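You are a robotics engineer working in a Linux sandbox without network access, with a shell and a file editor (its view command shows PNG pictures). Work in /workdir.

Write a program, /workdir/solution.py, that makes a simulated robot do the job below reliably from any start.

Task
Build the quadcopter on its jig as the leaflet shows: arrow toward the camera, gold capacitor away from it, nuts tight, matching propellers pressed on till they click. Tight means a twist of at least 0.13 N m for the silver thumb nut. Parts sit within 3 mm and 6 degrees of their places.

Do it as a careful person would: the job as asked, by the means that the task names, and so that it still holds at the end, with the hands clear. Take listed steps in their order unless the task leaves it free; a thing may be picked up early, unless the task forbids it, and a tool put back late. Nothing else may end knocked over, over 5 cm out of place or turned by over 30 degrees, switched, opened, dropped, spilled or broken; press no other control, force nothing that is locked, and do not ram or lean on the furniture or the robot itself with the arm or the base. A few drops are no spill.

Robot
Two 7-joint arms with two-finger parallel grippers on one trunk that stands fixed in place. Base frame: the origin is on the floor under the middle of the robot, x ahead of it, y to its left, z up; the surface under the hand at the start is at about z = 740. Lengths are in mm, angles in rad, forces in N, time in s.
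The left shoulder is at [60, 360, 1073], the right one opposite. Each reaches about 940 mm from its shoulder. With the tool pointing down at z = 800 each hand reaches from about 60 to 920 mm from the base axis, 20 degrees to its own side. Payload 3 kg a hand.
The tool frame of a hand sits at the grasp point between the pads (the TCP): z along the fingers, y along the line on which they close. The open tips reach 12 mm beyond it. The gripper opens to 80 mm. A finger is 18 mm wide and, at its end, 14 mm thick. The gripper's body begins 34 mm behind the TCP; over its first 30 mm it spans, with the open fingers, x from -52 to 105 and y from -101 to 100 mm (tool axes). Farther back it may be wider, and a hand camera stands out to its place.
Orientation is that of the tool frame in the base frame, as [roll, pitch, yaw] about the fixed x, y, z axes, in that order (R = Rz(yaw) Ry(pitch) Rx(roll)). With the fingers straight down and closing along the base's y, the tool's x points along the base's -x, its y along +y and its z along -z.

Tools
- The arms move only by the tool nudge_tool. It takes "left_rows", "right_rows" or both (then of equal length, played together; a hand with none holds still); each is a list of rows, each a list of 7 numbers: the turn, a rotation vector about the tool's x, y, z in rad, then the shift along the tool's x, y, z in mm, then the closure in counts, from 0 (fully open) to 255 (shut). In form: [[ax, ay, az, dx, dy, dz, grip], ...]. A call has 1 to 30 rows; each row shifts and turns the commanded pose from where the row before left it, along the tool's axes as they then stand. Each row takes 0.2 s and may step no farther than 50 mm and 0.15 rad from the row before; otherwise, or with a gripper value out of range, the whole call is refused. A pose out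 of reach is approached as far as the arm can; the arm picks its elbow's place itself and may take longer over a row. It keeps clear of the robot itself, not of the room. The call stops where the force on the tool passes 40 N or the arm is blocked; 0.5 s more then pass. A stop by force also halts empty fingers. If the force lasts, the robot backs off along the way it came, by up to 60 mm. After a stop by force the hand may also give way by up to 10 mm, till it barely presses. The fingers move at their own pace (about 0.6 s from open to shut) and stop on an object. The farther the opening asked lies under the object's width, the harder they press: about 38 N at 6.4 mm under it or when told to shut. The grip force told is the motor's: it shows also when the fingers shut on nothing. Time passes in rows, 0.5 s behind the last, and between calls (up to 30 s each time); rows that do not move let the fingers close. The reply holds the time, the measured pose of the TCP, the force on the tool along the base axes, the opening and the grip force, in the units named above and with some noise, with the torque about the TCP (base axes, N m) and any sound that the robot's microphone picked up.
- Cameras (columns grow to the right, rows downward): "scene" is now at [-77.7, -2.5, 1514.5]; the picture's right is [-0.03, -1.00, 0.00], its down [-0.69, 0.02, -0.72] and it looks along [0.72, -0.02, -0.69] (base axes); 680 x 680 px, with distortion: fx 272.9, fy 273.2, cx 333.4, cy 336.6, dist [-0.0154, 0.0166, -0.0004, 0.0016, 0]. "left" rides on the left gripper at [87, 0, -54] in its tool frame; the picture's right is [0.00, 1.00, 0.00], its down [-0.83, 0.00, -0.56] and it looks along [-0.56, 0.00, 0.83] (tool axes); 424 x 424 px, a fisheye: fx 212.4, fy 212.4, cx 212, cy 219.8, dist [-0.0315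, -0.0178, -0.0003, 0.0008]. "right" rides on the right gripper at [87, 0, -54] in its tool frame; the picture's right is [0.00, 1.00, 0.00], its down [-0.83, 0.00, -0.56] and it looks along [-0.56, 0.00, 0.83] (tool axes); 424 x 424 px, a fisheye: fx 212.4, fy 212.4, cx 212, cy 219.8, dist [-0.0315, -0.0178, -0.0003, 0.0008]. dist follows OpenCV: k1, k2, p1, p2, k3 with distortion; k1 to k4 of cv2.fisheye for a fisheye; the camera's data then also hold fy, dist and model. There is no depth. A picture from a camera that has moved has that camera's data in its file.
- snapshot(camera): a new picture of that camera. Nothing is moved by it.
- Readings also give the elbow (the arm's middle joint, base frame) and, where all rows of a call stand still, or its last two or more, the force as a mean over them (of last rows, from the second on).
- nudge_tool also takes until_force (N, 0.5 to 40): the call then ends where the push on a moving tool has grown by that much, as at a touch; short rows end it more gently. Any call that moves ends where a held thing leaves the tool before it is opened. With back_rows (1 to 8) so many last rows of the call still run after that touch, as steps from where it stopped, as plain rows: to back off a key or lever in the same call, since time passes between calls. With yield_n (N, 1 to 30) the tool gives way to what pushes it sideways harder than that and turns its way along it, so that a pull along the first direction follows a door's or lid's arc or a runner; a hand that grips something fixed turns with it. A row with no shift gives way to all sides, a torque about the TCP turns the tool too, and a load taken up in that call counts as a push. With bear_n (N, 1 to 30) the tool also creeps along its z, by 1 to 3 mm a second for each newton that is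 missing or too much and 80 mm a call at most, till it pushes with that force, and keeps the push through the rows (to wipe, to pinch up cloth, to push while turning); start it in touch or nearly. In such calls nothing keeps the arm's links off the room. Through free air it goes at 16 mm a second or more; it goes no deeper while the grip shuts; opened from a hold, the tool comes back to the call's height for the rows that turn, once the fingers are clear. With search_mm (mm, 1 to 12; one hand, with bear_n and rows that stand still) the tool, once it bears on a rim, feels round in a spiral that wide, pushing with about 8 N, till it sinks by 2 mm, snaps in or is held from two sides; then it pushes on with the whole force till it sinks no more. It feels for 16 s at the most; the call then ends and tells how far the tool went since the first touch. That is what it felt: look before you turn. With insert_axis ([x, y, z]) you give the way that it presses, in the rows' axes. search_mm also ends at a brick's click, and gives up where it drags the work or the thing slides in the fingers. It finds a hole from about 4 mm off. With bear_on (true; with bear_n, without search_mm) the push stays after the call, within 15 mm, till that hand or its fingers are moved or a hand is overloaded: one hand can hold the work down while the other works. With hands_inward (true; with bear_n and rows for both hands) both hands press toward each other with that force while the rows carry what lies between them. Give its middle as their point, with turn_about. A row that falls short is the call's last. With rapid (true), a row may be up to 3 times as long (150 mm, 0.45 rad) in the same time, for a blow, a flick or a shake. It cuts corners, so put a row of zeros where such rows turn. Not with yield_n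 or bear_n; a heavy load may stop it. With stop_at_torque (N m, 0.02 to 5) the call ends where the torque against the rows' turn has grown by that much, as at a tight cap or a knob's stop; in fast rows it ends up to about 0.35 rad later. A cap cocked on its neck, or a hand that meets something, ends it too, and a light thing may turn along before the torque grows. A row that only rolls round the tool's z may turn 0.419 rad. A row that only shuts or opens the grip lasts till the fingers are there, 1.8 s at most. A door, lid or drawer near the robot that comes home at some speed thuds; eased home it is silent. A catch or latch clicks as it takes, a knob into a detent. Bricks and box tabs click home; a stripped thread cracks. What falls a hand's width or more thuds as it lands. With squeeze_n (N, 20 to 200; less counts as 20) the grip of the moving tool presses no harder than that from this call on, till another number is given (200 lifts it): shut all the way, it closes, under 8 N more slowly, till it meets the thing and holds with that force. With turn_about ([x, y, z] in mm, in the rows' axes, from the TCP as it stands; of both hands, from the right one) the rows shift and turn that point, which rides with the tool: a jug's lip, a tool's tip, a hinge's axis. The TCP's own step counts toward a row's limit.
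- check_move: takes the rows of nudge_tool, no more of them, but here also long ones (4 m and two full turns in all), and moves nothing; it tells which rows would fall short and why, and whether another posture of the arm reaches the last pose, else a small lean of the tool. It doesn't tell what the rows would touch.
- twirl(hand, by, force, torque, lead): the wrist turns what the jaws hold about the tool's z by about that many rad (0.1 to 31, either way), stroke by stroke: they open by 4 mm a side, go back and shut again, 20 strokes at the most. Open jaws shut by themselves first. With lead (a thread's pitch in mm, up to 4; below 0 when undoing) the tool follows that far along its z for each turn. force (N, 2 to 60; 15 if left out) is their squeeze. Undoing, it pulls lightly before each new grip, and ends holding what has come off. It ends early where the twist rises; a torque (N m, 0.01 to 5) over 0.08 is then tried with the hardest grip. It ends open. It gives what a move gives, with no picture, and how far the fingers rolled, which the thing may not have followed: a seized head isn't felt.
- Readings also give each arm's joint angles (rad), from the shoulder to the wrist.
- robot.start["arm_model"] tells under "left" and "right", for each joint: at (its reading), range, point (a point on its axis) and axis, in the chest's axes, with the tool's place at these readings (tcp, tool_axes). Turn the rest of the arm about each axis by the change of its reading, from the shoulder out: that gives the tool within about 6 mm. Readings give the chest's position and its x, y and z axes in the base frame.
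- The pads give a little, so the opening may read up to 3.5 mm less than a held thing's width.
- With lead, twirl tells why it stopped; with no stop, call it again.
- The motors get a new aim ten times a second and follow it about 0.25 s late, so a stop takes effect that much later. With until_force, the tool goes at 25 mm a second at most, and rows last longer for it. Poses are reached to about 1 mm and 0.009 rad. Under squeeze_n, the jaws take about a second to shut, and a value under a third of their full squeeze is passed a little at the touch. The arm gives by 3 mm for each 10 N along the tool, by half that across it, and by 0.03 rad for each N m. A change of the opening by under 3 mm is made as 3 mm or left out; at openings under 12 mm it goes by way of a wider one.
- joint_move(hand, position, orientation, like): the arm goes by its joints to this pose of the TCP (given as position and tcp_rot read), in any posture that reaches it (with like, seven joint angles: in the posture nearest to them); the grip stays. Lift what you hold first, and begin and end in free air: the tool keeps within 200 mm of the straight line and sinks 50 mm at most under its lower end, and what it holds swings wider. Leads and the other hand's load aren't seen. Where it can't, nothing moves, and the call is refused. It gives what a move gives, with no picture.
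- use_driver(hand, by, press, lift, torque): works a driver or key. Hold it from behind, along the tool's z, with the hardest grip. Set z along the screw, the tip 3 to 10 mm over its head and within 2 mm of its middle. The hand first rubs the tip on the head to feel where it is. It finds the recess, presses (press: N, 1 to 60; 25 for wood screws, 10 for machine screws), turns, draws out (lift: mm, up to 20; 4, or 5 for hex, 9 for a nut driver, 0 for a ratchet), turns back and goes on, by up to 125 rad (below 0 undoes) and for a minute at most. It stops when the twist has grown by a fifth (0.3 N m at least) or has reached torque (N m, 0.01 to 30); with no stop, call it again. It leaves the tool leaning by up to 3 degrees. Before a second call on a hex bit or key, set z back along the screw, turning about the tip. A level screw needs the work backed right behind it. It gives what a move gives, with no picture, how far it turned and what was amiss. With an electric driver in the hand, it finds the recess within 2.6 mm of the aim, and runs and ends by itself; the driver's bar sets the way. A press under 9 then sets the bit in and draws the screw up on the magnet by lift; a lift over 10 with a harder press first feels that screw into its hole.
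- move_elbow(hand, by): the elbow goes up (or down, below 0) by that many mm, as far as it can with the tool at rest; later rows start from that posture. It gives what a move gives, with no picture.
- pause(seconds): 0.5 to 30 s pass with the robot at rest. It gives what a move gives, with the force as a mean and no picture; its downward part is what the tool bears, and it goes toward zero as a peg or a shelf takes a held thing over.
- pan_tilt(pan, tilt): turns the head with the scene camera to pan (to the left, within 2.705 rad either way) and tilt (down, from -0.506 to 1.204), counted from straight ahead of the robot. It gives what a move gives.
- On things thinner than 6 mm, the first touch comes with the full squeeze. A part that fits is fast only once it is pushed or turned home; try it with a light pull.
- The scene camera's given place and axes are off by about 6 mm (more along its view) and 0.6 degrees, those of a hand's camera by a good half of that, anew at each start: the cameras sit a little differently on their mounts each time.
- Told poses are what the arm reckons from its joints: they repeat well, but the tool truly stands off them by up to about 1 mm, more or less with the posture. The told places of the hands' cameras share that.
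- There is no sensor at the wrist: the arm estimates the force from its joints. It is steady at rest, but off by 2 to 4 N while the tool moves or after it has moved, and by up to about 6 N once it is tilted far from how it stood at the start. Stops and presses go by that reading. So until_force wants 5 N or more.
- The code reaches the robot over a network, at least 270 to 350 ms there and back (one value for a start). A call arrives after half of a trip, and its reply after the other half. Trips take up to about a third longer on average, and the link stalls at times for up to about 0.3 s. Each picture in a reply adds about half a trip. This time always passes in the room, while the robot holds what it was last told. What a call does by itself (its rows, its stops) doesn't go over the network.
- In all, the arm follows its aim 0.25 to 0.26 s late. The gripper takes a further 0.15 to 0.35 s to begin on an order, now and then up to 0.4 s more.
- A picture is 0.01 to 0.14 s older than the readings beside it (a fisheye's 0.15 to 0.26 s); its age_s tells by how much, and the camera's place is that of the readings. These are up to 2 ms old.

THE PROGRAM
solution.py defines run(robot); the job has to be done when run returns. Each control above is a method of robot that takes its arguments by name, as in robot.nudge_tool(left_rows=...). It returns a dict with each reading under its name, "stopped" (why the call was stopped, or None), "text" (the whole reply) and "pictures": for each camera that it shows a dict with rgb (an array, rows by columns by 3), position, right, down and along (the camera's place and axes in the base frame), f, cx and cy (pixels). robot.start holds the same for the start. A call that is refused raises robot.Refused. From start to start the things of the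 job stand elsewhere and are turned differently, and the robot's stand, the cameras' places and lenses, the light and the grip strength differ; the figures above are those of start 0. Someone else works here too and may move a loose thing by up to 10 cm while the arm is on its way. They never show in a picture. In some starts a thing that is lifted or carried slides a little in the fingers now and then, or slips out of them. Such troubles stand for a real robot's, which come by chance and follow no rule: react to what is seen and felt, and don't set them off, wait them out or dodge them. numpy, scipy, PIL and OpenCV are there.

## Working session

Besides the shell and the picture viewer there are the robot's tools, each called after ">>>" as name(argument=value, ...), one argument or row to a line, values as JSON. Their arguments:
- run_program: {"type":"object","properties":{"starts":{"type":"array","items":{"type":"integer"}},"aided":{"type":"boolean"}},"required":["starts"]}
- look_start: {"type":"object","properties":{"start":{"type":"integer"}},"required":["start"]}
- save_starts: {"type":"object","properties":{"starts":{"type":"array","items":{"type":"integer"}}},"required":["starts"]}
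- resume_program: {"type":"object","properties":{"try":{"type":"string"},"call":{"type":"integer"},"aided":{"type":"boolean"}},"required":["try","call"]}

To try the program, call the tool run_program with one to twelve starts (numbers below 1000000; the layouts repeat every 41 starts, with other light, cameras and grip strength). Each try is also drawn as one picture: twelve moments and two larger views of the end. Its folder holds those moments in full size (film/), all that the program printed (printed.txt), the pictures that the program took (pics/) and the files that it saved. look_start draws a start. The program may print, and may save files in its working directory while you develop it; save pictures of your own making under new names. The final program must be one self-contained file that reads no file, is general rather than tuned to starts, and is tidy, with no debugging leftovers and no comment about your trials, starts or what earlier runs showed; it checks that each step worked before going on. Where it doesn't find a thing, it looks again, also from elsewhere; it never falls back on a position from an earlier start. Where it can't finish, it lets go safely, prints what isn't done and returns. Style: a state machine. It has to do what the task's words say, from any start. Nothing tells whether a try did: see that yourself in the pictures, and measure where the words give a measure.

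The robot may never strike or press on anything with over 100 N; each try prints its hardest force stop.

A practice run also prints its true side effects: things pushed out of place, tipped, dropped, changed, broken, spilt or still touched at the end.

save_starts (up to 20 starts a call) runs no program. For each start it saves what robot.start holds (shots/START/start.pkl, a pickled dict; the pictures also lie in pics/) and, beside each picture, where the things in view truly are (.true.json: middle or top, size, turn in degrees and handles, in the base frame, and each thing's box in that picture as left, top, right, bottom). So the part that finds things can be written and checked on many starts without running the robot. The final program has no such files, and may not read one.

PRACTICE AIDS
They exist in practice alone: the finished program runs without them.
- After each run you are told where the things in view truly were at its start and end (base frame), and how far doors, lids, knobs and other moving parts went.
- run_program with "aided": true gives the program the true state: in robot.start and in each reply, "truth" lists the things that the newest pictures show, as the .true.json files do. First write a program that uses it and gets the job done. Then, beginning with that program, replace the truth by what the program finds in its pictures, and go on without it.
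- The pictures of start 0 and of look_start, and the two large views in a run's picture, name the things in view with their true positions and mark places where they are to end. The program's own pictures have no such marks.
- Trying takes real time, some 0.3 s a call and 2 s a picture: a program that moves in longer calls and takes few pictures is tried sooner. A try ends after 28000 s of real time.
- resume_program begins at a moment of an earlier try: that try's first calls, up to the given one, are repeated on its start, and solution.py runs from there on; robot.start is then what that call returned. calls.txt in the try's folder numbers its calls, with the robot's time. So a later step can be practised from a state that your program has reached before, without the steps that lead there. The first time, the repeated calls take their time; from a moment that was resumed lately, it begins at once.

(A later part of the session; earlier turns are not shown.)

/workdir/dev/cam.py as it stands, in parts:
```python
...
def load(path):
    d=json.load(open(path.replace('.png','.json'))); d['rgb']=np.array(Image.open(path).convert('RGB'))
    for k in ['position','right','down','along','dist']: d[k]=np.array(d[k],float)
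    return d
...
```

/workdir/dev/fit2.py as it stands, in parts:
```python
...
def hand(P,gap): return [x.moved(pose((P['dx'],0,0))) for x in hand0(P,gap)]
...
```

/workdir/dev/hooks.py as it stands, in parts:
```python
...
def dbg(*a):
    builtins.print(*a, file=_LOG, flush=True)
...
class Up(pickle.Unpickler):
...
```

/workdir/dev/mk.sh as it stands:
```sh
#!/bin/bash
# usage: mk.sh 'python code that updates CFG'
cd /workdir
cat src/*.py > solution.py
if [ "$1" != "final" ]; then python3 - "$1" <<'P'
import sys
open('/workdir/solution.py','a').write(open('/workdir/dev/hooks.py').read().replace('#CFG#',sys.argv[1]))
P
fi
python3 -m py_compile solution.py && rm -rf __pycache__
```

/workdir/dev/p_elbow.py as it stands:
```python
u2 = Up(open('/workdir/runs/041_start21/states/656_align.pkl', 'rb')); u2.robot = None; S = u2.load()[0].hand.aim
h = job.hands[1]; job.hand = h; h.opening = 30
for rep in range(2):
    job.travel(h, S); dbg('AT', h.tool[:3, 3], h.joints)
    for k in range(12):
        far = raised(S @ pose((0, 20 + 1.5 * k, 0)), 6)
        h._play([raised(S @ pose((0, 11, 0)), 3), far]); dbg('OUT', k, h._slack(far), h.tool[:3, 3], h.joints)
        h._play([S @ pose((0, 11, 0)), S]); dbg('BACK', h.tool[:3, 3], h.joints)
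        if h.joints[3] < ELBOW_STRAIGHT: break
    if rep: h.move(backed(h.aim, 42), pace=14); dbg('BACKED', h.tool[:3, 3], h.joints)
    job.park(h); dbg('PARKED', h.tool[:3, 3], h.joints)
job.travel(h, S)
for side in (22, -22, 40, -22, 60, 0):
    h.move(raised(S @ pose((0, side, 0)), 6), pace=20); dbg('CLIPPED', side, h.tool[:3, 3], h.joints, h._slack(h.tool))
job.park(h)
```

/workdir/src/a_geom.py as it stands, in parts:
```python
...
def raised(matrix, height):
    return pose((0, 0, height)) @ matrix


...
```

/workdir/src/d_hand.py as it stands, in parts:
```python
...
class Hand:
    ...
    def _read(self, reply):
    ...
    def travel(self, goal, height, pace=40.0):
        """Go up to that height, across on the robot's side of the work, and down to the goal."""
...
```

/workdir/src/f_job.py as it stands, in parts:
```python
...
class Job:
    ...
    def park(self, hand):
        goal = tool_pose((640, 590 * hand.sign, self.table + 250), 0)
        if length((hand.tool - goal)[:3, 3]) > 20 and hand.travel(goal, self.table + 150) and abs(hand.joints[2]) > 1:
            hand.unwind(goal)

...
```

```bash
cd /workdir; grep -n "^CFG" solution.py; cat runs/042_start21/log.txt | cut -c1-220 | tail -30; grep -n "'q'" runs/041_start21/log.txt | cut -c1-330 | head -8; grep -n "656\|657\|658\|659" runs/041_start21/calls.txt | cut -c1-200 | head
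```

```text
1868:CFG = dict(stop=None, resume=None, skip=[], only=None)
1869:CFG.update(resume='/workdir/runs/041_start21/states/4_calibrate.pkl', call0=4, verbose=True, stop='True', patch=open('/workdir/dev/p_elbow.py').read())
OUT 10 -13.44347001340941 [844.9 -71.1 821.9] [0.475, 1.386, -0.253, 0.52, 0.014, 1.091, 1.033]
   #63 t98.5 nudge_tool {} -> p[833.3, -86.8, 816.9] F[-1.3, 0.0, 0.7] M[-0.13, -0.15, 0.13] g29.7/0.1 {}
BACK [833.3 -86.8 816.9] [0.511, 1.196, -0.258, 0.897, 0.009, 0.906, 1.021]
   #64 t100.0 nudge_tool {} -> p[845.0, -71.3, 821.7] F[-1.0, 2.5, 0.2] M[-0.42, -0.06, 0.07] g29.7/0.0 {'right hand out of reach, approached as far as the arm can': 'row 2 (row 2: the arm is stretched; short by 17.0 mm 
OUT 11 -14.70439797436336 [845.  -71.3 821.7] [0.475, 1.381, -0.251, 0.532, 0.012, 1.084, 1.031]
   #65 t101.2 nudge_tool {} -> p[833.9, -88.3, 816.6] F[1.3, 1.0, 2.3] M[-0.07, 0.16, 0.12] g29.7/0.1 {}
BACK [833.9 -88.3 816.6] [0.51, 1.194, -0.258, 0.901, 0.007, 0.904, 1.019]
   #66 t102.6 nudge_tool {} -> p[823.5, -81.4, 857.5] F[-0.6, 1.1, -0.7] M[-0.19, -0.13, 0.12] g29.7/0.0 {}
BACKED [823.5 -81.4 857.5] [0.541, 1.075, -0.265, 1.014, -0.002, 0.913, 1.023]
   #67 t107.2 nudge_tool {} -> p[639.4, -591.1, 989.6] F[-0.2, 1.7, 0.4] M[-0.22, -0.01, 0.08] g29.7/0.0 {}
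   #68 t108.2 nudge_tool {} -> p[639.7, -589.8, 989.4] F[-0.3, 1.2, 0.1] M[-0.22, -0.11, 0.24] g29.7/0.1 {}
PARKED [ 639.7 -589.8  989.4] [-0.117, 0.319, -0.283, 1.873, 0.108, 0.969, -0.445]
   #69 t113.0 nudge_tool {} -> p[834.1, -87.4, 818.5] F[0.5, 0.5, -0.3] M[-0.18, 0.01, 0.03] g29.7/0.1 {}
   #70 t114.0 nudge_tool {} -> p[834.0, -87.6, 818.0] F[0.7, 0.4, -0.5] M[-0.18, -0.03, -0.07] g29.7/0.1 {}
   #71 t115.2 nudge_tool {} -> p[842.5, -71.4, 825.5] F[-0.5, 0.5, -1.1] M[-0.16, -0.02, 0.07] g29.7/0.1 {}
CLIPPED 22 [842.5 -71.4 825.5] [0.482, 1.328, -0.236, 0.614, -0.01, 1.058, 1.038] 1.2733433460213064
   #72 t116.7 nudge_tool {} -> p[821.8, -105.8, 824.1] F[0.3, 0.4, -1.0] M[-0.03, 0.1, 0.03] g29.7/0.1 {}
CLIPPED -22 [ 821.8 -105.8  824.1] [0.51, 1.079, -0.246, 1.094, -0.021, 0.822, 1.014] 34.524600161916055
   #73 t118.3 nudge_tool {} -> p[839.5, -62.0, 829.5] F[-0.6, 1.5, -0.1] M[-0.15, -0.05, 0.12] g29.7/0.0 {}
CLIPPED 40 [839.5 -62.  829.5] [0.492, 1.326, -0.234, 0.609, -0.014, 1.066, 1.051] 1.0964931109861027
   #74 t119.8 nudge_tool {} -> p[821.9, -105.8, 824.7] F[-0.1, 2.5, 1.0] M[-0.3, -0.03, 0.05] g29.7/0.1 {}
CLIPPED -22 [ 821.9 -105.8  824.7] [0.51, 1.079, -0.244, 1.094, -0.023, 0.822, 1.016] 34.33661046394889
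   #75 t121.7 nudge_tool {} -> p[835.1, -51.6, 833.5] F[-1.0, 0.9, 1.1] M[-0.14, -0.1, 0.0] g29.7/0.0 {}
CLIPPED 60 [835.1 -51.6 833.5] [0.506, 1.319, -0.234, 0.611, -0.017, 1.075, 1.063] 1.3097537752264543
   #76 t122.9 nudge_tool {} -> p[834.3, -87.8, 823.6] F[-0.5, 3.0, -0.3] M[-0.38, 0.04, 0.18] g29.7/0.0 {}
CLIPPED 0 [834.3 -87.8 823.6] [0.499, 1.182, -0.236, 0.899, -0.019, 0.915, 1.026] 16.090510012635377
   #77 t127.8 nudge_tool {} -> p[640.1, -590.5, 988.5] F[0.7, 0.4, -0.1] M[0.04, 0.04, 0.13] g29.7/0.1 {}
   #78 t128.8 nudge_tool {} -> p[640.0, -590.7, 989.9] F[0.9, 0.1, 0.3] M[-0.1, 0.15, 0.13] g29.7/0.1 {}
   #79 t129.8 nudge_tool {} -> p[640.0, -590.6, 989.9] F[0.9, 0.0, 0.3] M[-0.08, 0.15, 0.13] g29.7/0.0 {}
[79] calibrate  (106s cpu 1)
693:   #678 t1976.7 nudge_tool {} -> p[837.2, -85.3, 890.9] F[-0.6, 1.8, -1.2] M[-0.31, -0.04, 0.01] g30.0/0.2 {'right hand out of reach, approached as far as the arm can': 'row 4 (row 4: joint 4 at its end (1 is at the shoulder); short by 33.0 mm and 0.0 rad)', 'q': '[0.452, 1.564, -1.553, 0.098, 1.325, 1.428, 0.976]'}
700:   #694 t2000.5 nudge_tool {} -> p[837.1, -85.3, 890.9] F[-0.3, 1.3, -1.0] M[-0.22, 0.02, 0.19] g30.0/0.1 {'right hand out of reach, approached as far as the arm can': 'row 2 (row 2: joint 4 at its end (1 is at the shoulder); short by 31.0 mm and 0.0 rad)', 'q': '[0.452, 1.564, -1.548, 0.096, 1.319, 1.428, 0.976]'}
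705:   #696 t2006.1 nudge_tool {} -> p[835.9, -84.9, 891.0] F[-0.8, 0.7, -0.3] M[-0.18, 0.04, 0.14] g30.0/0.0 {'right hand out of reach, approached as far as the arm can': 'row 2 (row 2: joint 4 at its end (1 is at the shoulder); short by 31.0 mm and 0.0 rad)', 'q': '[0.457, 1.56, -1.543, 0.105, 1.318, 1.436, 0.97]'}
714:   #703 t2021.4 nudge_tool {} -> p[836.4, -85.6, 890.7] F[-1.5, 1.8, 1.1] M[-0.31, -0.11, 0.07] g30.0/0.1 {'right hand out of reach, approached as far as the arm can': 'row 2 (row 2: joint 4 at its end (1 is at the shoulder); short by 31.0 mm and 0.0 rad)', 'q': '[0.457, 1.566, -1.604, 0.106, 1.379, 1.438, 0.969]'}
715:   #705 t2022.9 nudge_tool {} -> p[836.3, -85.6, 890.7] F[-1.5, 1.7, 1.1] M[-0.3, -0.11, 0.07] g30.0/0.1 {'right hand out of reach, approached as far as the arm can': 'row 1 (row 1: joint 4 at its end (1 is at the shoulder); short by 24.0 mm and 0.087 rad)', 'q': '[0.457, 1.566, -1.604, 0.106, 1.379, 1.438, 0.969]'}
720:   #708 t2026.5 nudge_tool {} -> p[836.4, -85.6, 890.7] F[-1.5, 1.7, 1.1] M[-0.31, -0.12, 0.08] g79.9/0.0 {'right hand out of reach, approached as far as the arm can': 'row 2 (row 2: joint 4 at its end (1 is at the shoulder); short by 31.0 mm and 0.0 rad)', 'q': '[0.457, 1.566, -1.604, 0.106, 1.379, 1.438, 0.969]'}
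722:   #711 t2029.2 nudge_tool {} -> p[836.4, -85.6, 890.7] F[-1.3, 1.6, 1.0] M[-0.29, -0.09, 0.06] g79.9/0.1 {'right hand out of reach, approached as far as the arm can': 'row 2 (row 2: joint 4 at its end (1 is at the shoulder); short by 31.0 mm and 0.0 rad)', 'q': '[0.457, 1.566, -1.604, 0.106, 1.379, 1.438, 0.969]'}
724:   #714 t2032.0 nudge_tool {} -> p[836.3, -85.6, 890.7] F[-1.4, 1.6, 1.0] M[-0.3, -0.11, 0.08] g79.9/0.0 {'right hand out of reach, approached as far as the arm can': 'row 2 (row 2: joint 4 at its end (1 is at the shoulder); short by 31.0 mm and 0.0 rad)', 'q': '[0.457, 1.566, -1.604, 0.106, 1.379, 1.438, 0.969]'}
336:336 656.6 s nudge_tool
519:519 1657.1 s nudge_tool
520:520 1658.1 s nudge_tool
521:521 1659.1 s nudge_tool
656:656 1946.2 s nudge_tool
657:657 1947.6 s nudge_tool
658:658 1948.0 s snapshot
659:659 1949.6 s nudge_tool
```

```bash
cd /workdir; cat > dev/p_elbow2.py <<'E'
u2 = Up(open('/workdir/runs/041_start21/states/656_align.pkl', 'rb')); u2.robot = None; S = u2.load()[0].hand.aim
h = job.hands[1]; job.hand = h; h.opening = 30
for rep, q in enumerate(([0.457, 1.566, -1.604, 0.106, 1.379, 1.438, 0.969], [0.457, 1.566, -1.0, 0.2, 0.8, 1.438, 0.969], [0.457, 1.566, -0.3, 0.15, 0.0, 1.438, 0.969])):
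    G = raised(S, 73 - 20 * rep)
    job.travel(h, G); dbg('AT', h.tool[:3, 3], h.joints)
    try:
        h._read(h.robot.joint_move(hand='right', position=[837.0, -85.4, 890.8 - 20 * rep], orientation=Rotation.from_matrix(G[:3, :3]).as_euler('xyz').tolist(), like=q))
    except h.robot.Refused as e:
        dbg('REFUSED', e)
    dbg('INDUCED', h.tool[:3, 3], h.joints)
    job.park(h); dbg('PARKED', h.tool[:3, 3], h.joints)
    job.travel(h, S); dbg('BACK AT', h.tool[:3, 3], h.joints)
job.park(h)
E
dev/mk.sh "CFG.update(resume='/workdir/runs/041_start21/states/4_calibrate.pkl', call0=4, verbose=True, stop='True', patch=open('/workdir/dev/p_elbow2.py').read())"; echo ok
```

```text
ok
```

>>> resume_program(
  try="041_start21",
  call=4,
)

```text
start 21: the program ran to its end; ended at 78 s after 26 calls; force stops 0; side effects: none; picture: runs/043_start21/film.png
truly, at the start (base frame, mm): orange motor arm middle [680.0, 352.0, 778.0], turned -1.0 degrees; green motor arm middle [679.0, 292.0, 778.0], turned -1.0 degrees; orange motor arm middle [677.0, 172.0, 778.0], turned -1.0 degrees; green motor arm middle [678.0, 232.0, 778.0], turned -1.0 degrees; speed controller middle [793.0, -215.0, 763.0], turned -82.0 degrees; flight controller middle [879.0, -203.0, 763.0], turned -82.0 degrees; top plate middle [856.0, -332.0, 765.0], turned -82.0 degrees; red sleeve middle [708.0, -211.0, 763.0], turned -82.0 degrees; red sleeve middle [716.0, -270.0, 763.0], turned -82.0 degrees; red sleeve middle [724.0, -330.0, 763.0], turned -82.0 degrees; red sleeve middle [732.0, -389.0, 763.0], turned -82.0 degrees; small orange propeller middle [911.0, 365.0, 750.0], turned -2.0 degrees; small green propeller middle [852.0, 438.0, 750.0], turned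 30.0 degrees; small orange propeller middle [910.0, 295.0, 750.0], turned -9.0 degrees; small green propeller middle [889.0, 131.0, 750.0], turned -31.0 degrees; silver thumb nut middle [644.0, -219.0, 755.0], turned -172.0 degrees
truly, at the end (base frame, mm): orange motor arm middle [680.0, 352.0, 778.0], turned -1.0 degrees; green motor arm middle [679.0, 292.0, 778.0], turned -1.0 degrees; orange motor arm middle [677.0, 172.0, 778.0], turned -1.0 degrees; green motor arm middle [678.0, 232.0, 778.0], turned -1.0 degrees; speed controller middle [793.0, -215.0, 763.0], turned -82.0 degrees; flight controller middle [879.0, -203.0, 763.0], turned -82.0 degrees; top plate middle [856.0, -332.0, 765.0], turned -82.0 degrees; red sleeve middle [708.0, -211.0, 763.0], turned -82.0 degrees; red sleeve middle [716.0, -270.0, 763.0], turned -82.0 degrees; red sleeve middle [724.0, -330.0, 763.0], turned -82.0 degrees; red sleeve middle [732.0, -389.0, 763.0], turned -82.0 degrees; small orange propeller middle [911.0, 365.0, 750.0], turned -2.0 degrees; small green propeller middle [852.0, 438.0, 750.0], turned 30.0 degrees; small orange propeller middle [910.0, 295.0, 750.0], turned -9.0 degrees; small green propeller middle [889.0, 131.0, 750.0], turned -31.0 degrees; silver thumb nut middle [644.0, -219.0, 755.0], turned -172.0 degrees
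```

```bash
cd /workdir; cut -c1-260 runs/043_start21/log.txt
```

```text
   #5 t13.4 nudge_tool {} -> p[639.3, 589.8, 990.3] F[1.1, 0.3, 0.0] M[-0.18, 0.2, 0.08] g79.9/0.1 {}
   #6 t14.5 nudge_tool {} -> p[639.4, 589.6, 990.2] F[1.2, 0.3, -0.1] M[-0.19, 0.22, 0.08] g79.9/0.0 {}
   #7 t19.8 nudge_tool {} -> p[834.6, -87.8, 891.0] F[1.1, 1.1, -0.1] M[-0.19, 0.21, 0.02] g29.7/0.1 {}
AT [834.6 -87.8 891. ] [0.469, 1.065, -0.169, 0.927, -0.099, 1.0, 1.035]
   #8 t22.2 joint_move {'hand': 'right', 'position': [837.0, -85.4, 890.8], 'orientation': [3.1377327409722495, 0.2829673823984249, 2.5500428424319184], 'like': [0.457, 1.566, -1.604, 0.106, 1.379, 1.438, 0.969]} -> p[837.0, -85.3, 890.8] F[-0.2, 1.9, 0.6] M[-
INDUCED [837.  -85.3 890.8] [0.812, 1.316, -1.016, 0.845, 0.803, 1.141, 0.759]
   #9 t26.9 nudge_tool {} -> p[640.7, -590.1, 989.7] F[-0.3, 1.0, -1.6] M[-0.19, -0.11, 0.11] g29.7/0.0 {'q': '[0.618, 0.644, -1.166, 1.838, 0.661, 1.115, -0.791]'}
   #10 t27.9 nudge_tool {} -> p[640.8, -590.0, 989.7] F[-0.3, 1.0, -1.5] M[-0.2, -0.08, 0.11] g29.7/0.0 {'q': '[0.618, 0.644, -1.166, 1.838, 0.661, 1.115, -0.791]'}
   #11 t28.9 nudge_tool {} -> p[640.8, -590.0, 989.7] F[-0.3, 0.9, -1.6] M[-0.19, -0.09, 0.11] g29.7/0.0 {'q': '[0.618, 0.644, -1.166, 1.838, 0.661, 1.115, -0.791]'}
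   #12 t29.9 nudge_tool {} -> p[640.8, -590.0, 989.7] F[-0.3, 1.0, -1.6] M[-0.19, -0.08, 0.11] g29.7/0.1 {'q': '[0.618, 0.644, -1.166, 1.838, 0.661, 1.115, -0.791]'}
   #13 t33.1 joint_move {'hand': 'right', 'position': [640.0, -590.0, 990.0], 'orientation': [3.141592653589793, 2.220446049250313e-16, 3.141592653589793], 'like': [0.161, -0.276, 0.159, 2.388, 0.051, 1.028, 0.286]} -> p[639.9, -590.4, 989.9] F[-1.6, 0.5, 1.2]
PARKED [ 639.9 -590.4  989.9] [-0.452, 0.309, 0.079, 1.873, -0.028, 0.963, -0.358]
   #14 t38.1 nudge_tool {} -> p[834.1, -88.5, 818.1] F[-0.5, -1.4, 0.6] M[0.05, 0.12, 0.14] g29.7/0.0 {}
   #15 t39.1 nudge_tool {} -> p[834.2, -88.4, 818.2] F[-0.5, -1.3, 0.5] M[0.04, 0.09, 0.12] g29.7/0.1 {}
   #16 t40.2 nudge_tool {} -> p[834.2, -88.5, 818.2] F[-0.4, -1.3, 0.4] M[0.04, 0.1, 0.13] g29.7/0.1 {}
   #17 t41.2 nudge_tool {} -> p[834.2, -88.5, 818.2] F[-0.4, -1.3, 0.4] M[0.04, 0.09, 0.13] g29.7/0.0 {}
BACK AT [834.2 -88.5 818.2] [0.389, 1.182, -0.023, 0.887, -0.264, 0.927, 1.115]
   #18 t42.9 nudge_tool {} -> p[834.4, -87.4, 871.0] F[-1.1, 1.6, -1.4] M[-0.16, -0.21, 0.03] g29.7/0.0 {}
AT [834.4 -87.4 871. ] [0.391, 1.087, -0.021, 0.922, -0.257, 0.984, 1.1]
   #19 t45.2 joint_move {'hand': 'right', 'position': [837.0, -85.4, 870.8], 'orientation': [3.1377327409722495, 0.2829673823984249, 2.5500428424319184], 'like': [0.457, 1.566, -1.0, 0.2, 0.8, 1.438, 0.969]} -> p[837.4, -85.0, 871.1] F[-1.0, -0.4, 1.0] M[-0.01
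INDUCED [837.4 -85.  871.1] [0.761, 1.274, -0.838, 0.859, 0.63, 1.063, 0.803]
   #20 t49.9 nudge_tool {} -> p[639.9, -589.9, 990.1] F[-0.8, 0.4, -1.1] M[-0.05, -0.18, 0.02] g29.7/0.1 {}
PARKED [ 639.9 -589.9  990.1] [0.48, 0.497, -0.969, 1.857, 0.478, 1.037, -0.681]
   #21 t54.7 nudge_tool {} -> p[834.9, -87.5, 818.7] F[-0.5, 2.1, 1.2] M[-0.2, -0.16, 0.04] g29.7/0.1 {}
   #22 t55.7 nudge_tool {} -> p[835.0, -88.3, 817.5] F[0.0, 2.2, -0.3] M[-0.2, 0.0, -0.04] g29.7/0.1 {}
BACK AT [835.  -88.3 817.5] [0.742, 1.335, -0.784, 0.86, 0.613, 0.983, 0.82]
   #23 t57.3 nudge_tool {} -> p[834.9, -87.9, 851.2] F[0.6, 0.7, 0.6] M[-0.15, 0.07, 0.05] g29.7/0.1 {}
AT [834.9 -87.9 851.2] [0.756, 1.272, -0.787, 0.895, 0.59, 1.011, 0.812]
   #24 t60.3 joint_move {'hand': 'right', 'position': [837.0, -85.4, 850.8], 'orientation': [3.1377327409722495, 0.2829673823984249, 2.5500428424319184], 'like': [0.457, 1.566, -0.3, 0.15, 0.0, 1.438, 0.969]} -> p[837.1, -85.6, 850.5] F[-0.1, 1.8, 1.2] M[-0.13
INDUCED [837.1 -85.6 850.5] [0.234, 1.18, 0.314, 0.836, -0.606, 1.047, 1.208]
   #25 t65.0 nudge_tool {} -> p[640.7, -589.7, 990.2] F[-0.3, 2.1, -0.4] M[-0.24, -0.12, 0.11] g29.7/0.0 {}
   #26 t66.0 nudge_tool {} -> p[640.7, -589.7, 990.0] F[-0.3, 2.1, -0.4] M[-0.25, -0.12, 0.12] g29.7/0.1 {}
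   #27 t67.1 nudge_tool {} -> p[640.7, -589.7, 990.1] F[-0.4, 2.0, -0.4] M[-0.24, -0.12, 0.12] g29.7/0.1 {}
   #28 t68.1 nudge_tool {} -> p[640.7, -589.7, 990.1] F[-0.4, 2.0, -0.3] M[-0.23, -0.12, 0.12] g29.7/0.1 {}
PARKED [ 640.7 -589.7  990.1] [-0.869, 0.353, 0.539, 1.869, -0.218, 0.976, -0.234]
   #29 t73.0 nudge_tool {} -> p[834.2, -87.6, 818.1] F[-0.6, 1.7, 0.0] M[-0.29, 0.03, 0.01] g29.7/0.1 {}
BACK AT [834.2 -87.6 818.1] [0.243, 1.206, 0.274, 0.864, -0.583, 0.977, 1.216]
   #30 t77.8 nudge_tool {} -> p[640.2, -590.0, 989.8] F[-1.4, 0.5, 1.1] M[-0.04, -0.18, 0.06] g29.7/0.1 {}
[30] calibrate  (49s cpu 1)
```

```bash
cd /workdir; sed -n 60,200p src/a_geom.py; cat src/b_models.py
```

```text
    return (angle + period / 2) % period - period / 2


def raised(matrix, height):
    return pose((0, 0, height)) @ matrix


def length(vector):
    return np.linalg.norm(vector, axis=-1)


def unit(vector):
    return vector / length(vector)


def about(matrix, point, change):
    """The pose after a change in the base's axes that is made about this point of it."""
    pivot = apply(matrix, point)
    return pose(pivot) @ change @ pose(-pivot) @ matrix


def tilt_of(matrix):
    return float(np.arccos(np.clip(matrix[2, 2], -1, 1)))


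def righted(matrix, point):
    """The pose with its tilt taken out, about this point of it."""
    return about(matrix, point, spin(unit(np.cross(matrix[:3, 2], (0, 0, 1)) + (1e-9, 0, 0)) * tilt_of(matrix)))


# ---------------------------------------------------------------- shapes


class Solid:
    """A convex prism or frustum: two rings of corners, joined by side faces, of one stuff."""

    def __init__(self, low, high, stuff, smooth=False):
        self.low, self.high = np.asarray(low, float), np.asarray(high, float)
        self.stuff, self.smooth = stuff, smooth
        self.corners = np.vstack([self.low, self.high])
        self.middle = self.corners.mean(0)
        self.radius = length(self.corners - self.middle).max()
        along = np.roll(self.low + self.high, -1, 0) - self.low - self.high
        caps = [np.cross(ring - self.middle, np.roll(ring, -1, 0) - self.middle).sum(0)
                for ring in (self.low, self.high)]
        normals = np.vstack([np.cross(along, self.high - self.low), caps])
        anchors = np.vstack([self.low, self.low[:1], self.high[:1]])
        normals *= (np.sign(((anchors - self.middle) * normals).sum(1)) / length(normals))[:, None]
        self.normals, self.offsets = normals, (self.corners @ normals.T).max(0)

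    def moved(self, matrix):
        return Solid(apply(matrix, self.low), apply(matrix, self.high), self.stuff, self.smooth)

    def entry(self, origin, rays):
        """How far each ray goes before it enters the solid (inf: it misses)."""
        far = np.full(len(rays), np.inf)
        toward = self.middle - origin
        near = np.flatnonzero(toward @ toward - (rays @ toward) ** 2 < self.radius ** 2)
        if len(near):
            slope = rays[near] @ self.normals.T
            reach = (self.offsets - self.normals @ origin) / np.where(slope == 0, 1e-12, slope)
            enter = np.where(slope < 0, reach, -np.inf).max(1)
            leave = np.where(slope >= 0, reach, np.inf).min(1)
            far[near] = np.where((enter <= leave) & (enter > 0), enter, np.inf)
        return far

    def gap(self, points):
        """A lower bound of each point's distance from the solid (below 0: inside)."""
        return (points @ self.normals.T - self.offsets).max(1)

    def normals_at(self, points):
        return self.normals[(points @ self.normals.T - self.offsets).argmax(-1)]

    def wires(self):
        """Points along its edges, at most 4 mm apart."""
        n = len(self.low)
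        every = max(n // 8, 1)
        pairs = [(ring[i], ring[(i + every) % n]) for ring in (self.low, self.high) for i in range(0, n, every)]
        pairs += list(zip(self.low[::every], self.high[::every]))
        return np.vstack([np.linspace(a, b, int(length(b - a) / 4) + 1, endpoint=False) for a, b in pairs])

    def outlines(self, eye):
        """The edges that can show from eye, each as a chain of corner numbers."""
        n = len(self.low)
        ring = np.append(np.arange(n), 0)
        faces_eye = self.normals[:n] @ eye > self.offsets[:n]
        before = np.roll(faces_eye, 1)
        uprights = np.flatnonzero(faces_eye != before if self.smooth else faces_eye | before)
        return [ring, ring + n] + [np.array([i, i + n]) for i in uprights]


def prism(outline, z0, z1, stuff, smooth=False):
    outline = np.asarray(outline, float)
    low, high = (np.column_stack([outline, np.full(len(outline), z)]) for z in (z0, z1))
    return Solid(low, high, stuff, smooth)


def box(x0, x1, y0, y1, z0, z1, stuff):
    return prism([(x0, y0), (x1, y0), (x1, y1), (x0, y1)], z0, z1, stuff)


def rod(x, y, radius, z0, z1, stuff, top_radius=None, sides=32):
    angles = np.arange(sides) * 2 * np.pi / sides
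    rings = [np.column_stack([x + r * np.cos(angles), y + r * np.sin(angles), np.full(sides, z)])
             for r, z in ((radius, z0), (top_radius or radius, z1))]
    return Solid(*rings, stuff, smooth=True)


def rounded_square(half, corner, z0, z1, stuff):
    outline = [((half - corner) * np.sign(np.cos(q * np.pi / 2 + 0.7)) + corner * np.cos(angle),
                (half - corner) * np.sign(np.sin(q * np.pi / 2 + 0.7)) + corner * np.sin(angle))
               for q in range(4) for angle in (q + np.linspace(0, 1, 6)) * np.pi / 2]
    return prism(outline, z0, z1, stuff, smooth=True)


# ---------------------------------------------------------------- what the things look like

# Brightness and two hues (see tint), then the spread of the brightness and of the hues.
LOOKS = {
    "vague": (0, 0, 0, 1e3, 1e3),
    "table": (-0.74, -0.051, -0.067, 0.3, 0.018),
    "wood": (-0.7, 0.065, 0.12, 0.35, 0.028),
    "paper": (-0.15, 0.004, 0.02, 0.25, 0.02),
    "grey": (-0.42, -0.004, -0.005, 0.27, 0.014),
    "black": (-1.42, 0.005, 0.005, 0.3, 0.033),
    "pad": (-1.12, -0.004, -0.005, 0.22, 0.02),
    "finger": (-0.04, -0.005, -0.005, 0.22, 0.018),
    "steel": (-0.3, 0, 0, 0.4, 0.02),
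    "silver": (-0.23, 0.005, 0.012, 0.3, 0.022),
    "white": (-0.05, 0.004, 0.02, 0.27, 0.02),
    "gold": (-0.42, 0.088, 0.263, 0.3, 0.04),
    "amber": (-0.55, 0.158, 0.194, 0.3, 0.04),
    "green": (-0.62, -0.2, 0.17, 0.33, 0.05),
    "orange": (-0.5, 0.255, 0.228, 0.33, 0.05),
    "red": (-1.3, 0.37, 0.205, 0.38, 0.105),
    "blue": (-1.0, -0.06, -0.165, 0.3, 0.05),
    "board": (-0.91, -0.175, 0.04, 0.3, 0.05),
    "hole": (-1.8, 0.07, 0.08, 0.45, 0.1),
}

CORNERS = [(1, 1), (1, -1), (-1, -1), (-1, 1)]
BOLT, BOLT_TOP = 32.0, 71.5
THREAD, THREAD_PITCH = 12 * np.pi, 0.8
PIN, PIN_TOP = 15.25, 50.0
FRAME_TOP = 22.0
MOTOR_OUT = 124.8
TRAY_TOP = 8.0


def jig_solids():
    """The jig with the frame on it. The origin is on the table; the frame's camera looks along -x."""
    solids = [box(-49.9, 49.9, -49.9, 49.9, 0, 18, "grey"),
              rounded_square(41.9, 8.4, 18, FRAME_TOP, "black"),
              box(40, 73.3, -11.6, 11.6, 18, FRAME_TOP, "black"),
              box(51.9, 73.8, -8, 8, 20.1, 29.4, "gold"),
              box(-77.4, -40, -14.4, 14.4, 18, FRAME_TOP, "black"),
              box(-74, -53, -10, 10, 20, 40, "black"),
              box(-86, -74, -7, 7, 22, 37, "vague")]
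    for side in (1, -1):
        solids += [box(-24, 24, 42.2 * side, 49 * side, 18, 24.3, "grey"),
                   box(-74.8, -52.1, 9.8 * side, 13.5 * side, FRAME_TOP, 41.5, "amber")]
    for sx, sy in CORNERS:
        outward = flat(0, 0, 0, np.arctan2(sy, sx))
        solids += [box(42.2 * sx, 49 * sx, 15.9 * sy, 26.1 * sy, 18, 24.3, "grey"),
                   box(50, 113.6, -11, 11, 0, 4.8, "grey").moved(outward),
                   box(112.6, 134.7, -10.9, 10.9, 0, 21.2, "grey").moved(outward),
                   rod(sx * BOLT, sy * BOLT, 2.56, FRAME_TOP, 60.4, "vague", sides=12),
                   rod(sx * BOLT, sy * BOLT, 2.69, 60.4, 71.2, "steel", sides=12),
                   rod(sx * PIN, sy * PIN, 1.36, FRAME_TOP, 36, "vague", sides=12),
                   rod(sx * PIN, sy * PIN, 1.36, 36, 49.8, "steel", sides=12)]
    return solids


def arm_solids(colour):
    """A motor arm. The origin is under the motor's shaft; the bar points along -x."""
    return [box(-111.8, -10, -7.5, 7.5, 0, 5.95, "black"),
            box(-43, -26.8, -7.67, 7.67, -0.1, 6.8, colour),
            rod(0, 0, 13.4, 0, 18.8, "black"),
            rod(0, 0, 14.06, 18.8, 21.9, colour),
            rod(0, 0, 14.06, 21.9, 23.8, colour, top_radius=12.1),
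            rod(0, 0, 10.5, 23.8, 23.85, "vague", sides=12),
            rod(0, 0, 1.94, 23.8, 32, "steel", sides=12),
            rod(BOLT * 2 ** 0.5 - MOTOR_OUT, 0, 2.43, 5.95, 5.97, "hole", sides=16),
            rod(PIN * 2 ** 0.5 - MOTOR_OUT, 0, 1.46, 5.95, 5.97, "hole", sides=16)]


def propeller_solids(colour, blade_pitch):
    edge = [(7, 3.85), (14, 6.42), (23, 8.22), (34, 8.86), (45, 7.45), (55, 5.3), (62.7, 1.73)]
    blade = prism(edge + [(x, -y) for x, y in edge[::-1]], -0.4, 0.4, colour, smooth=True)
    hub = [(0, 8.58), (14.06, 8.58), (17, 6.71), (19, 4.05), (19.94, 2)]
    return ([rod(0, 0, r0, z0, z1, colour, top_radius=r1) for (z0, r0), (z1, r1) in zip(hub, hub[1:])]
            + [blade.moved(flat(0, 0, 6.2, yaw) @ spin((blade_pitch, 0, 0))) for yaw in (0, np.pi)])


def grommets(height):
    return [solid for sx, sy in CORNERS for solid in (
        rod(sx * PIN, sy * PIN, 3.45, 0, height, "gold", sides=16),
        rod(sx * PIN, sy * PIN, 1.62, height, height + 0.02, "hole", sides=12))]


def speed_controller_solids():
    """The gold capacitor lies toward +x."""
    capacitor = rod(0, 0, 3.86, -8.84, 8.84, "gold", sides=16)
    return [rounded_square(20.9, 3.4, 4.1, 5.9, "blue"),
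            box(-9.94, 9.94, -20.95, 20.95, 5.9, 8.87, "white"),
            capacitor.moved(pose((25.2, 0, 5.3)) @ spin((np.pi / 2, 0, 0)))] + grommets(9.75)


def flight_controller_solids():
    """The arrow points toward -x."""
    return [rounded_square(19.4, 3.5, 3.7, 5.6, "board"),
            box(-7.07, 7.07, 12.9, 19.55, 5.6, 8.9, "white"),
            box(-7.07, 7.07, -19.55, -12.9, 5.6, 8.9, "white"),
            box(-5.7, 5.3, -3.17, 3.17, 5.6, 5.8, "white"),
            prism([(-5.7, -8.43), (-5.7, 8.43), (-17.2, 0)], 5.6, 5.8, "white"),
            box(8.05, 15.9, -3.93, 3.93, 5.6, 6.4, "black")] + grommets(9.5)


def plate_solids():
    return ([rounded_square(40.6, 7.7, 0, 3.5, "black"), rod(0, 0, 12.06, 3.5, 13.85, "white"),
             rod(0, 0, 12.06, 13.85, 15.1, "white", top_radius=11.06)]
            + [rod(sx * BOLT, sy * BOLT, 2.6, 3.5, 3.52, "vague", sides=16) for sx, sy in CORNERS])


def bore(radius, height):
    return [rod(0, 0, radius, z, z + 0.02, "hole", sides=16) for z in (-0.02, height)]


def sleeve_solids():
    return [rod(0, 0, 5.77, 0, 30.1, "red")] + bore(2.53, 30.1)


def nut_solids():
    return [rod(0, 0, 5.5, 0, 5, "silver"), rod(0, 0, 9.14, 5, 15.1, "silver")] + bore(2.59, 15.1)


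@dataclass(frozen=True)
class Hold:
    """A place on a part where the fingers can take it."""
    width: float                # between the fingers
    depth: float                # how high over the part's foot the finger tips end
    along: float = 0            # where along the part's x
    headings: tuple = (0,)      # how the hand may be turned against the part, in degrees
    cost: float = 0


@dataclass(eq=False)
class Kind:
    name: str
    solids: list
    mark: str                   # the stuff by which it is spotted
    mark_area: float
    period: float               # the turn after which it looks the same (0: it is round)
    holds: tuple = ()
    sway: float = 0.35          # how far it may lean from standing or lying, once it has fallen
    reversible: bool = False
    plain: bool = False         # it has so few features that other things pass for it easily

    @cached_property
    def frame(self):
        """Points along all its edges."""
        return np.vstack([solid.wires() for solid in self.solids])

    @cached_property
    def middle(self):
        return (self.frame.min(0) + self.frame.max(0)) / 2

    @cached_property
    def size(self):
        return length(self.frame - self.middle).max()

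    @cached_property
    def skin(self):
        """Points on its surface, with their normals and stuffs. Small patches get more than their share."""
        even = np.arange(60000)[:, None] * 1.2207440846 ** -np.arange(1.0, 4) % 1
        points = self.frame.min(0) - 1 + even * (np.ptp(self.frame, axis=0) + 2)
        gaps = np.array([solid.gap(points) for solid in self.solids]).T
        found = {}
        for point, gap in zip(points[np.abs(gaps.min(1) - 0.3) < 0.3], gaps[np.abs(gaps.min(1) - 0.3) < 0.3]):
            solid = self.solids[gap.argmin()]
            normal = solid.normals_at(point)
            if solid.stuff not in ("vague", "hole"):
                found.setdefault(solid.stuff, []).append((point - gap.min() * normal, normal))
        scale = 200 / sum(len(patch) ** 0.6 for patch in found.values())
        chosen = [(*sample, stuff) for stuff, patch in found.items()
                  for sample in patch[:round(scale * len(patch) ** 0.6)]]
        return [np.array(column) for column in zip(*chosen)]

    def turns(self):
        """The turns that leave it as it is."""
        return [flat(0, 0, 0, yaw) for yaw in np.arange(0, 2 * np.pi - 0.01, self.period or np.pi / 12)]

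    def like(self, place, wanted):
        """The pose that is the same as place for such a part, and nearest to the wanted one."""
        yaw = yaw_of(inv(place) @ wanted)
        return place @ flat(0, 0, 0, yaw - wrap(yaw, self.period) if self.period else yaw)

    def way_up(self, place):
        if self.reversible and place[2, 2] < 0:
            return about(place, self.middle, spin(np.pi * place[:3, 0]))
        return place


def motor_arm(colour):
    bar = [Hold(15, depth, along, (0, 180), 0.7 * (depth > 0) + abs(along + 48) / 10)
           for depth in (-3, 1.4) for along in (-48, -54, -42)]
    return Kind(f"{colour} motor arm", arm_solids(colour), colour, 450, 2 * np.pi,
                (*bar, Hold(27.5, 7.5, 0, (90, 270), 12)))


def propeller(colour, blade_pitch):
    return Kind(f"{colour} propeller", propeller_solids(colour, blade_pitch), colour, 1300, np.pi,
                (Hold(17.2, 3, 0, (0, 12, -12, 22, -22)), Hold(17.2, 6, 0, (0, 22, -22, 30, -30), 5),
                 Hold(17.2, 9.5, 0, (90, 50, 130), 14)))


JIG = Kind("jig", jig_solids(), "gold", 400, 2 * np.pi)
STAND = [solid for solid in JIG.solids if solid.stuff == "grey"]
FRAME = [solid for solid in JIG.solids if solid not in STAND]
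ARMS = {colour: motor_arm(colour) for colour in ("green", "orange")}
MOTOR = Kind("motor", [rod(0, 0, 14.06, 0, 23.8, "black")], "black", 620, 0, (Hold(28.1, 12),))
PROPELLERS = {"green": propeller("green", -0.33), "orange": propeller("orange", 0.33)}
SPEED_CONTROLLER = Kind("speed controller", speed_controller_solids(), "white", 700, 2 * np.pi,
                        (Hold(41.8, 1.5, 0, (0, 180)),))
FLIGHT_CONTROLLER = Kind("flight controller", flight_controller_solids(), "board", 700, 2 * np.pi,
                         (*(Hold(39, 1.5, along, (0, 180), abs(along) / 8) for along in (0, -5, 5)),
                          Hold(38.8, 1.5, 0, (90, 270), 3)))
SLEEVE = Kind("red sleeve", sleeve_solids(), "red", 280, 0, (Hold(11.5, 14),), reversible=True)
PLATE = Kind("top plate", plate_solids(), "white", 520, np.pi / 2, (Hold(24.1, 4.8, 0, (0, 20, -20, 45)),))
NUT = Kind("thumb nut", nut_solids(), "silver", 230, 0, (Hold(18.3, 5.5),), sway=0, plain=True)
KINDS = [*ARMS.values(), *PROPELLERS.values(), PLATE, SPEED_CONTROLLER, FLIGHT_CONTROLLER, SLEEVE, NUT]


@dataclass(eq=False)
class Thing:
    kind: Kind
    place: np.ndarray

    @property
    def shape(self):
        return self.place, self.kind.solids

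    @property
    def middle(self):
        return apply(self.place, self.kind.middle)

    @property
    def frame(self):
        return apply(self.place, self.kind.frame)


@dataclass(eq=False)
class Step:
    """A part to fit."""
    name: str
    kind: Kind
    seat: np.ndarray            # where its foot ends
    post: float                 # how far the posts that take it stand out there
    play: float = 2.5           # how high over its seat it may stop when it is put on
    base: "Step" = None         # the step whose part carries this one, where the jig doesn't
    fast: bool = True           # false as long as it has yet to be tightened or clicked
    thread: float = 0           # by how much a nut has yet to be turned down
    part: Thing = None          # the part, once it sits there


def leaflet():
    """The steps of the leaflet, in its order."""
    arms, sleeves, nuts, propellers = [], [], [], []
    arm_top = FRAME_TOP + 6

    def on_jig(name, kind, seat, post_top=BOLT_TOP, **more):
        return Step(name, kind, seat, post_top - seat[2, 3], **more)

    for (sx, sy), corner in zip(CORNERS, ("far left", "far right", "near right", "near left")):
        colour = "green" if sx == sy else "orange"
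        outward = flat(0, 0, FRAME_TOP, np.arctan2(sy, sx))
        arms.append(on_jig(f"{corner} motor arm", ARMS[colour], outward @ flat(MOTOR_OUT, 0)))
        sleeves.append(on_jig(f"{corner} sleeve", SLEEVE, flat(sx * BOLT, sy * BOLT, arm_top)))
        nuts.append(on_jig(f"{corner} nut", NUT, flat(sx * BOLT, sy * BOLT, arm_top + 33.5),
                           play=6.5, fast=False, thread=THREAD))
        propellers.append(Step(f"{corner} propeller", PROPELLERS[colour], flat(0, 0, 24), 9, 4, arms[-1], False))
    boards = [on_jig(kind.name, kind, flat(0, 0, foot), PIN_TOP)
              for kind, foot in ((SPEED_CONTROLLER, arm_top), (FLIGHT_CONTROLLER, arm_top + 9.8))]
    plate = on_jig(PLATE.name, PLATE, flat(0, 0, arm_top + 30))
    # The far left propeller goes on last, as it would be in the way of a hand that reaches behind the jig.
    return arms + boards + sleeves + [plate] + nuts + propellers[1:] + propellers[:1]


@lru_cache(maxsize=64)
def hand_solids(gap):
    """The hand as its own camera sees it, in the tool's frame."""
    solids = [box(-14.1, 14.1, -100, 100, -90, -33.55, "finger")]
    for side in (1, -1):
        def ring(half, inner, outer, z):
            return [(x, side * (gap / 2 + y), z) for x, y in
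                    ((0.2 - half, inner), (0.2 + half, inner), (0.2 + half, outer), (0.2 - half, outer))]

        solids += [Solid(ring(8.75, 0, 3, -4.7), ring(8.75, 0, 3, 10.65), "vague"),
                   Solid(ring(8.7, 3, 9.4, -4.65), ring(8.7, 3, 9.4, 10.6), "pad"),
                   Solid(ring(8.7, 9.4, 14.4, -5), ring(8.7, 9.4, 14.4, 10.7), "finger"),
                   Solid(ring(9.1, 8, 15.5, -5), ring(10.25, 18, 26.1, -22.75), "finger"),
                   Solid(ring(10.4, 11.6, 25.2, -34), ring(10.4, 11.6, 25.2, -22.75), "finger")]
    return solids


@lru_cache(maxsize=64)
def hand_hull(narrow, wide):
    """The room that the hand takes, in the tool's frame, with the fingers anywhere between two gaps."""
    lens = prism([(68, -60), (90, -44), (106, -64), (86, -84)], -16, 16, "black")
    solids = [box(-21, 21, -101, 101, -110, -33.5, "finger"), box(-53, 0, -28, 28, -100, -45, "black"),
              lens.moved(spin((np.pi / 2, 0, 0))), box(0, 90, -8, 8, -100, -62, "black"),
              rod(0, 0, 50, -260, -95, "finger", sides=12)]
    for side in (1, -1):
        inner, outer = side * narrow / 2, side * (wide / 2 + 15.5)
        link = prism([(inner, -5), (outer, -5), (outer + 11 * side, -22), (outer + 11 * side, -34), (inner, -34)],
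                     -10.5, 10.5, "finger")
        solids += [box(-9, 9, inner, outer, -6, 12, "pad"),
                   link.moved(pose(rotation=[[0, 0, 1], [1, 0, 0], [0, 1, 0]]))]
    return solids
```

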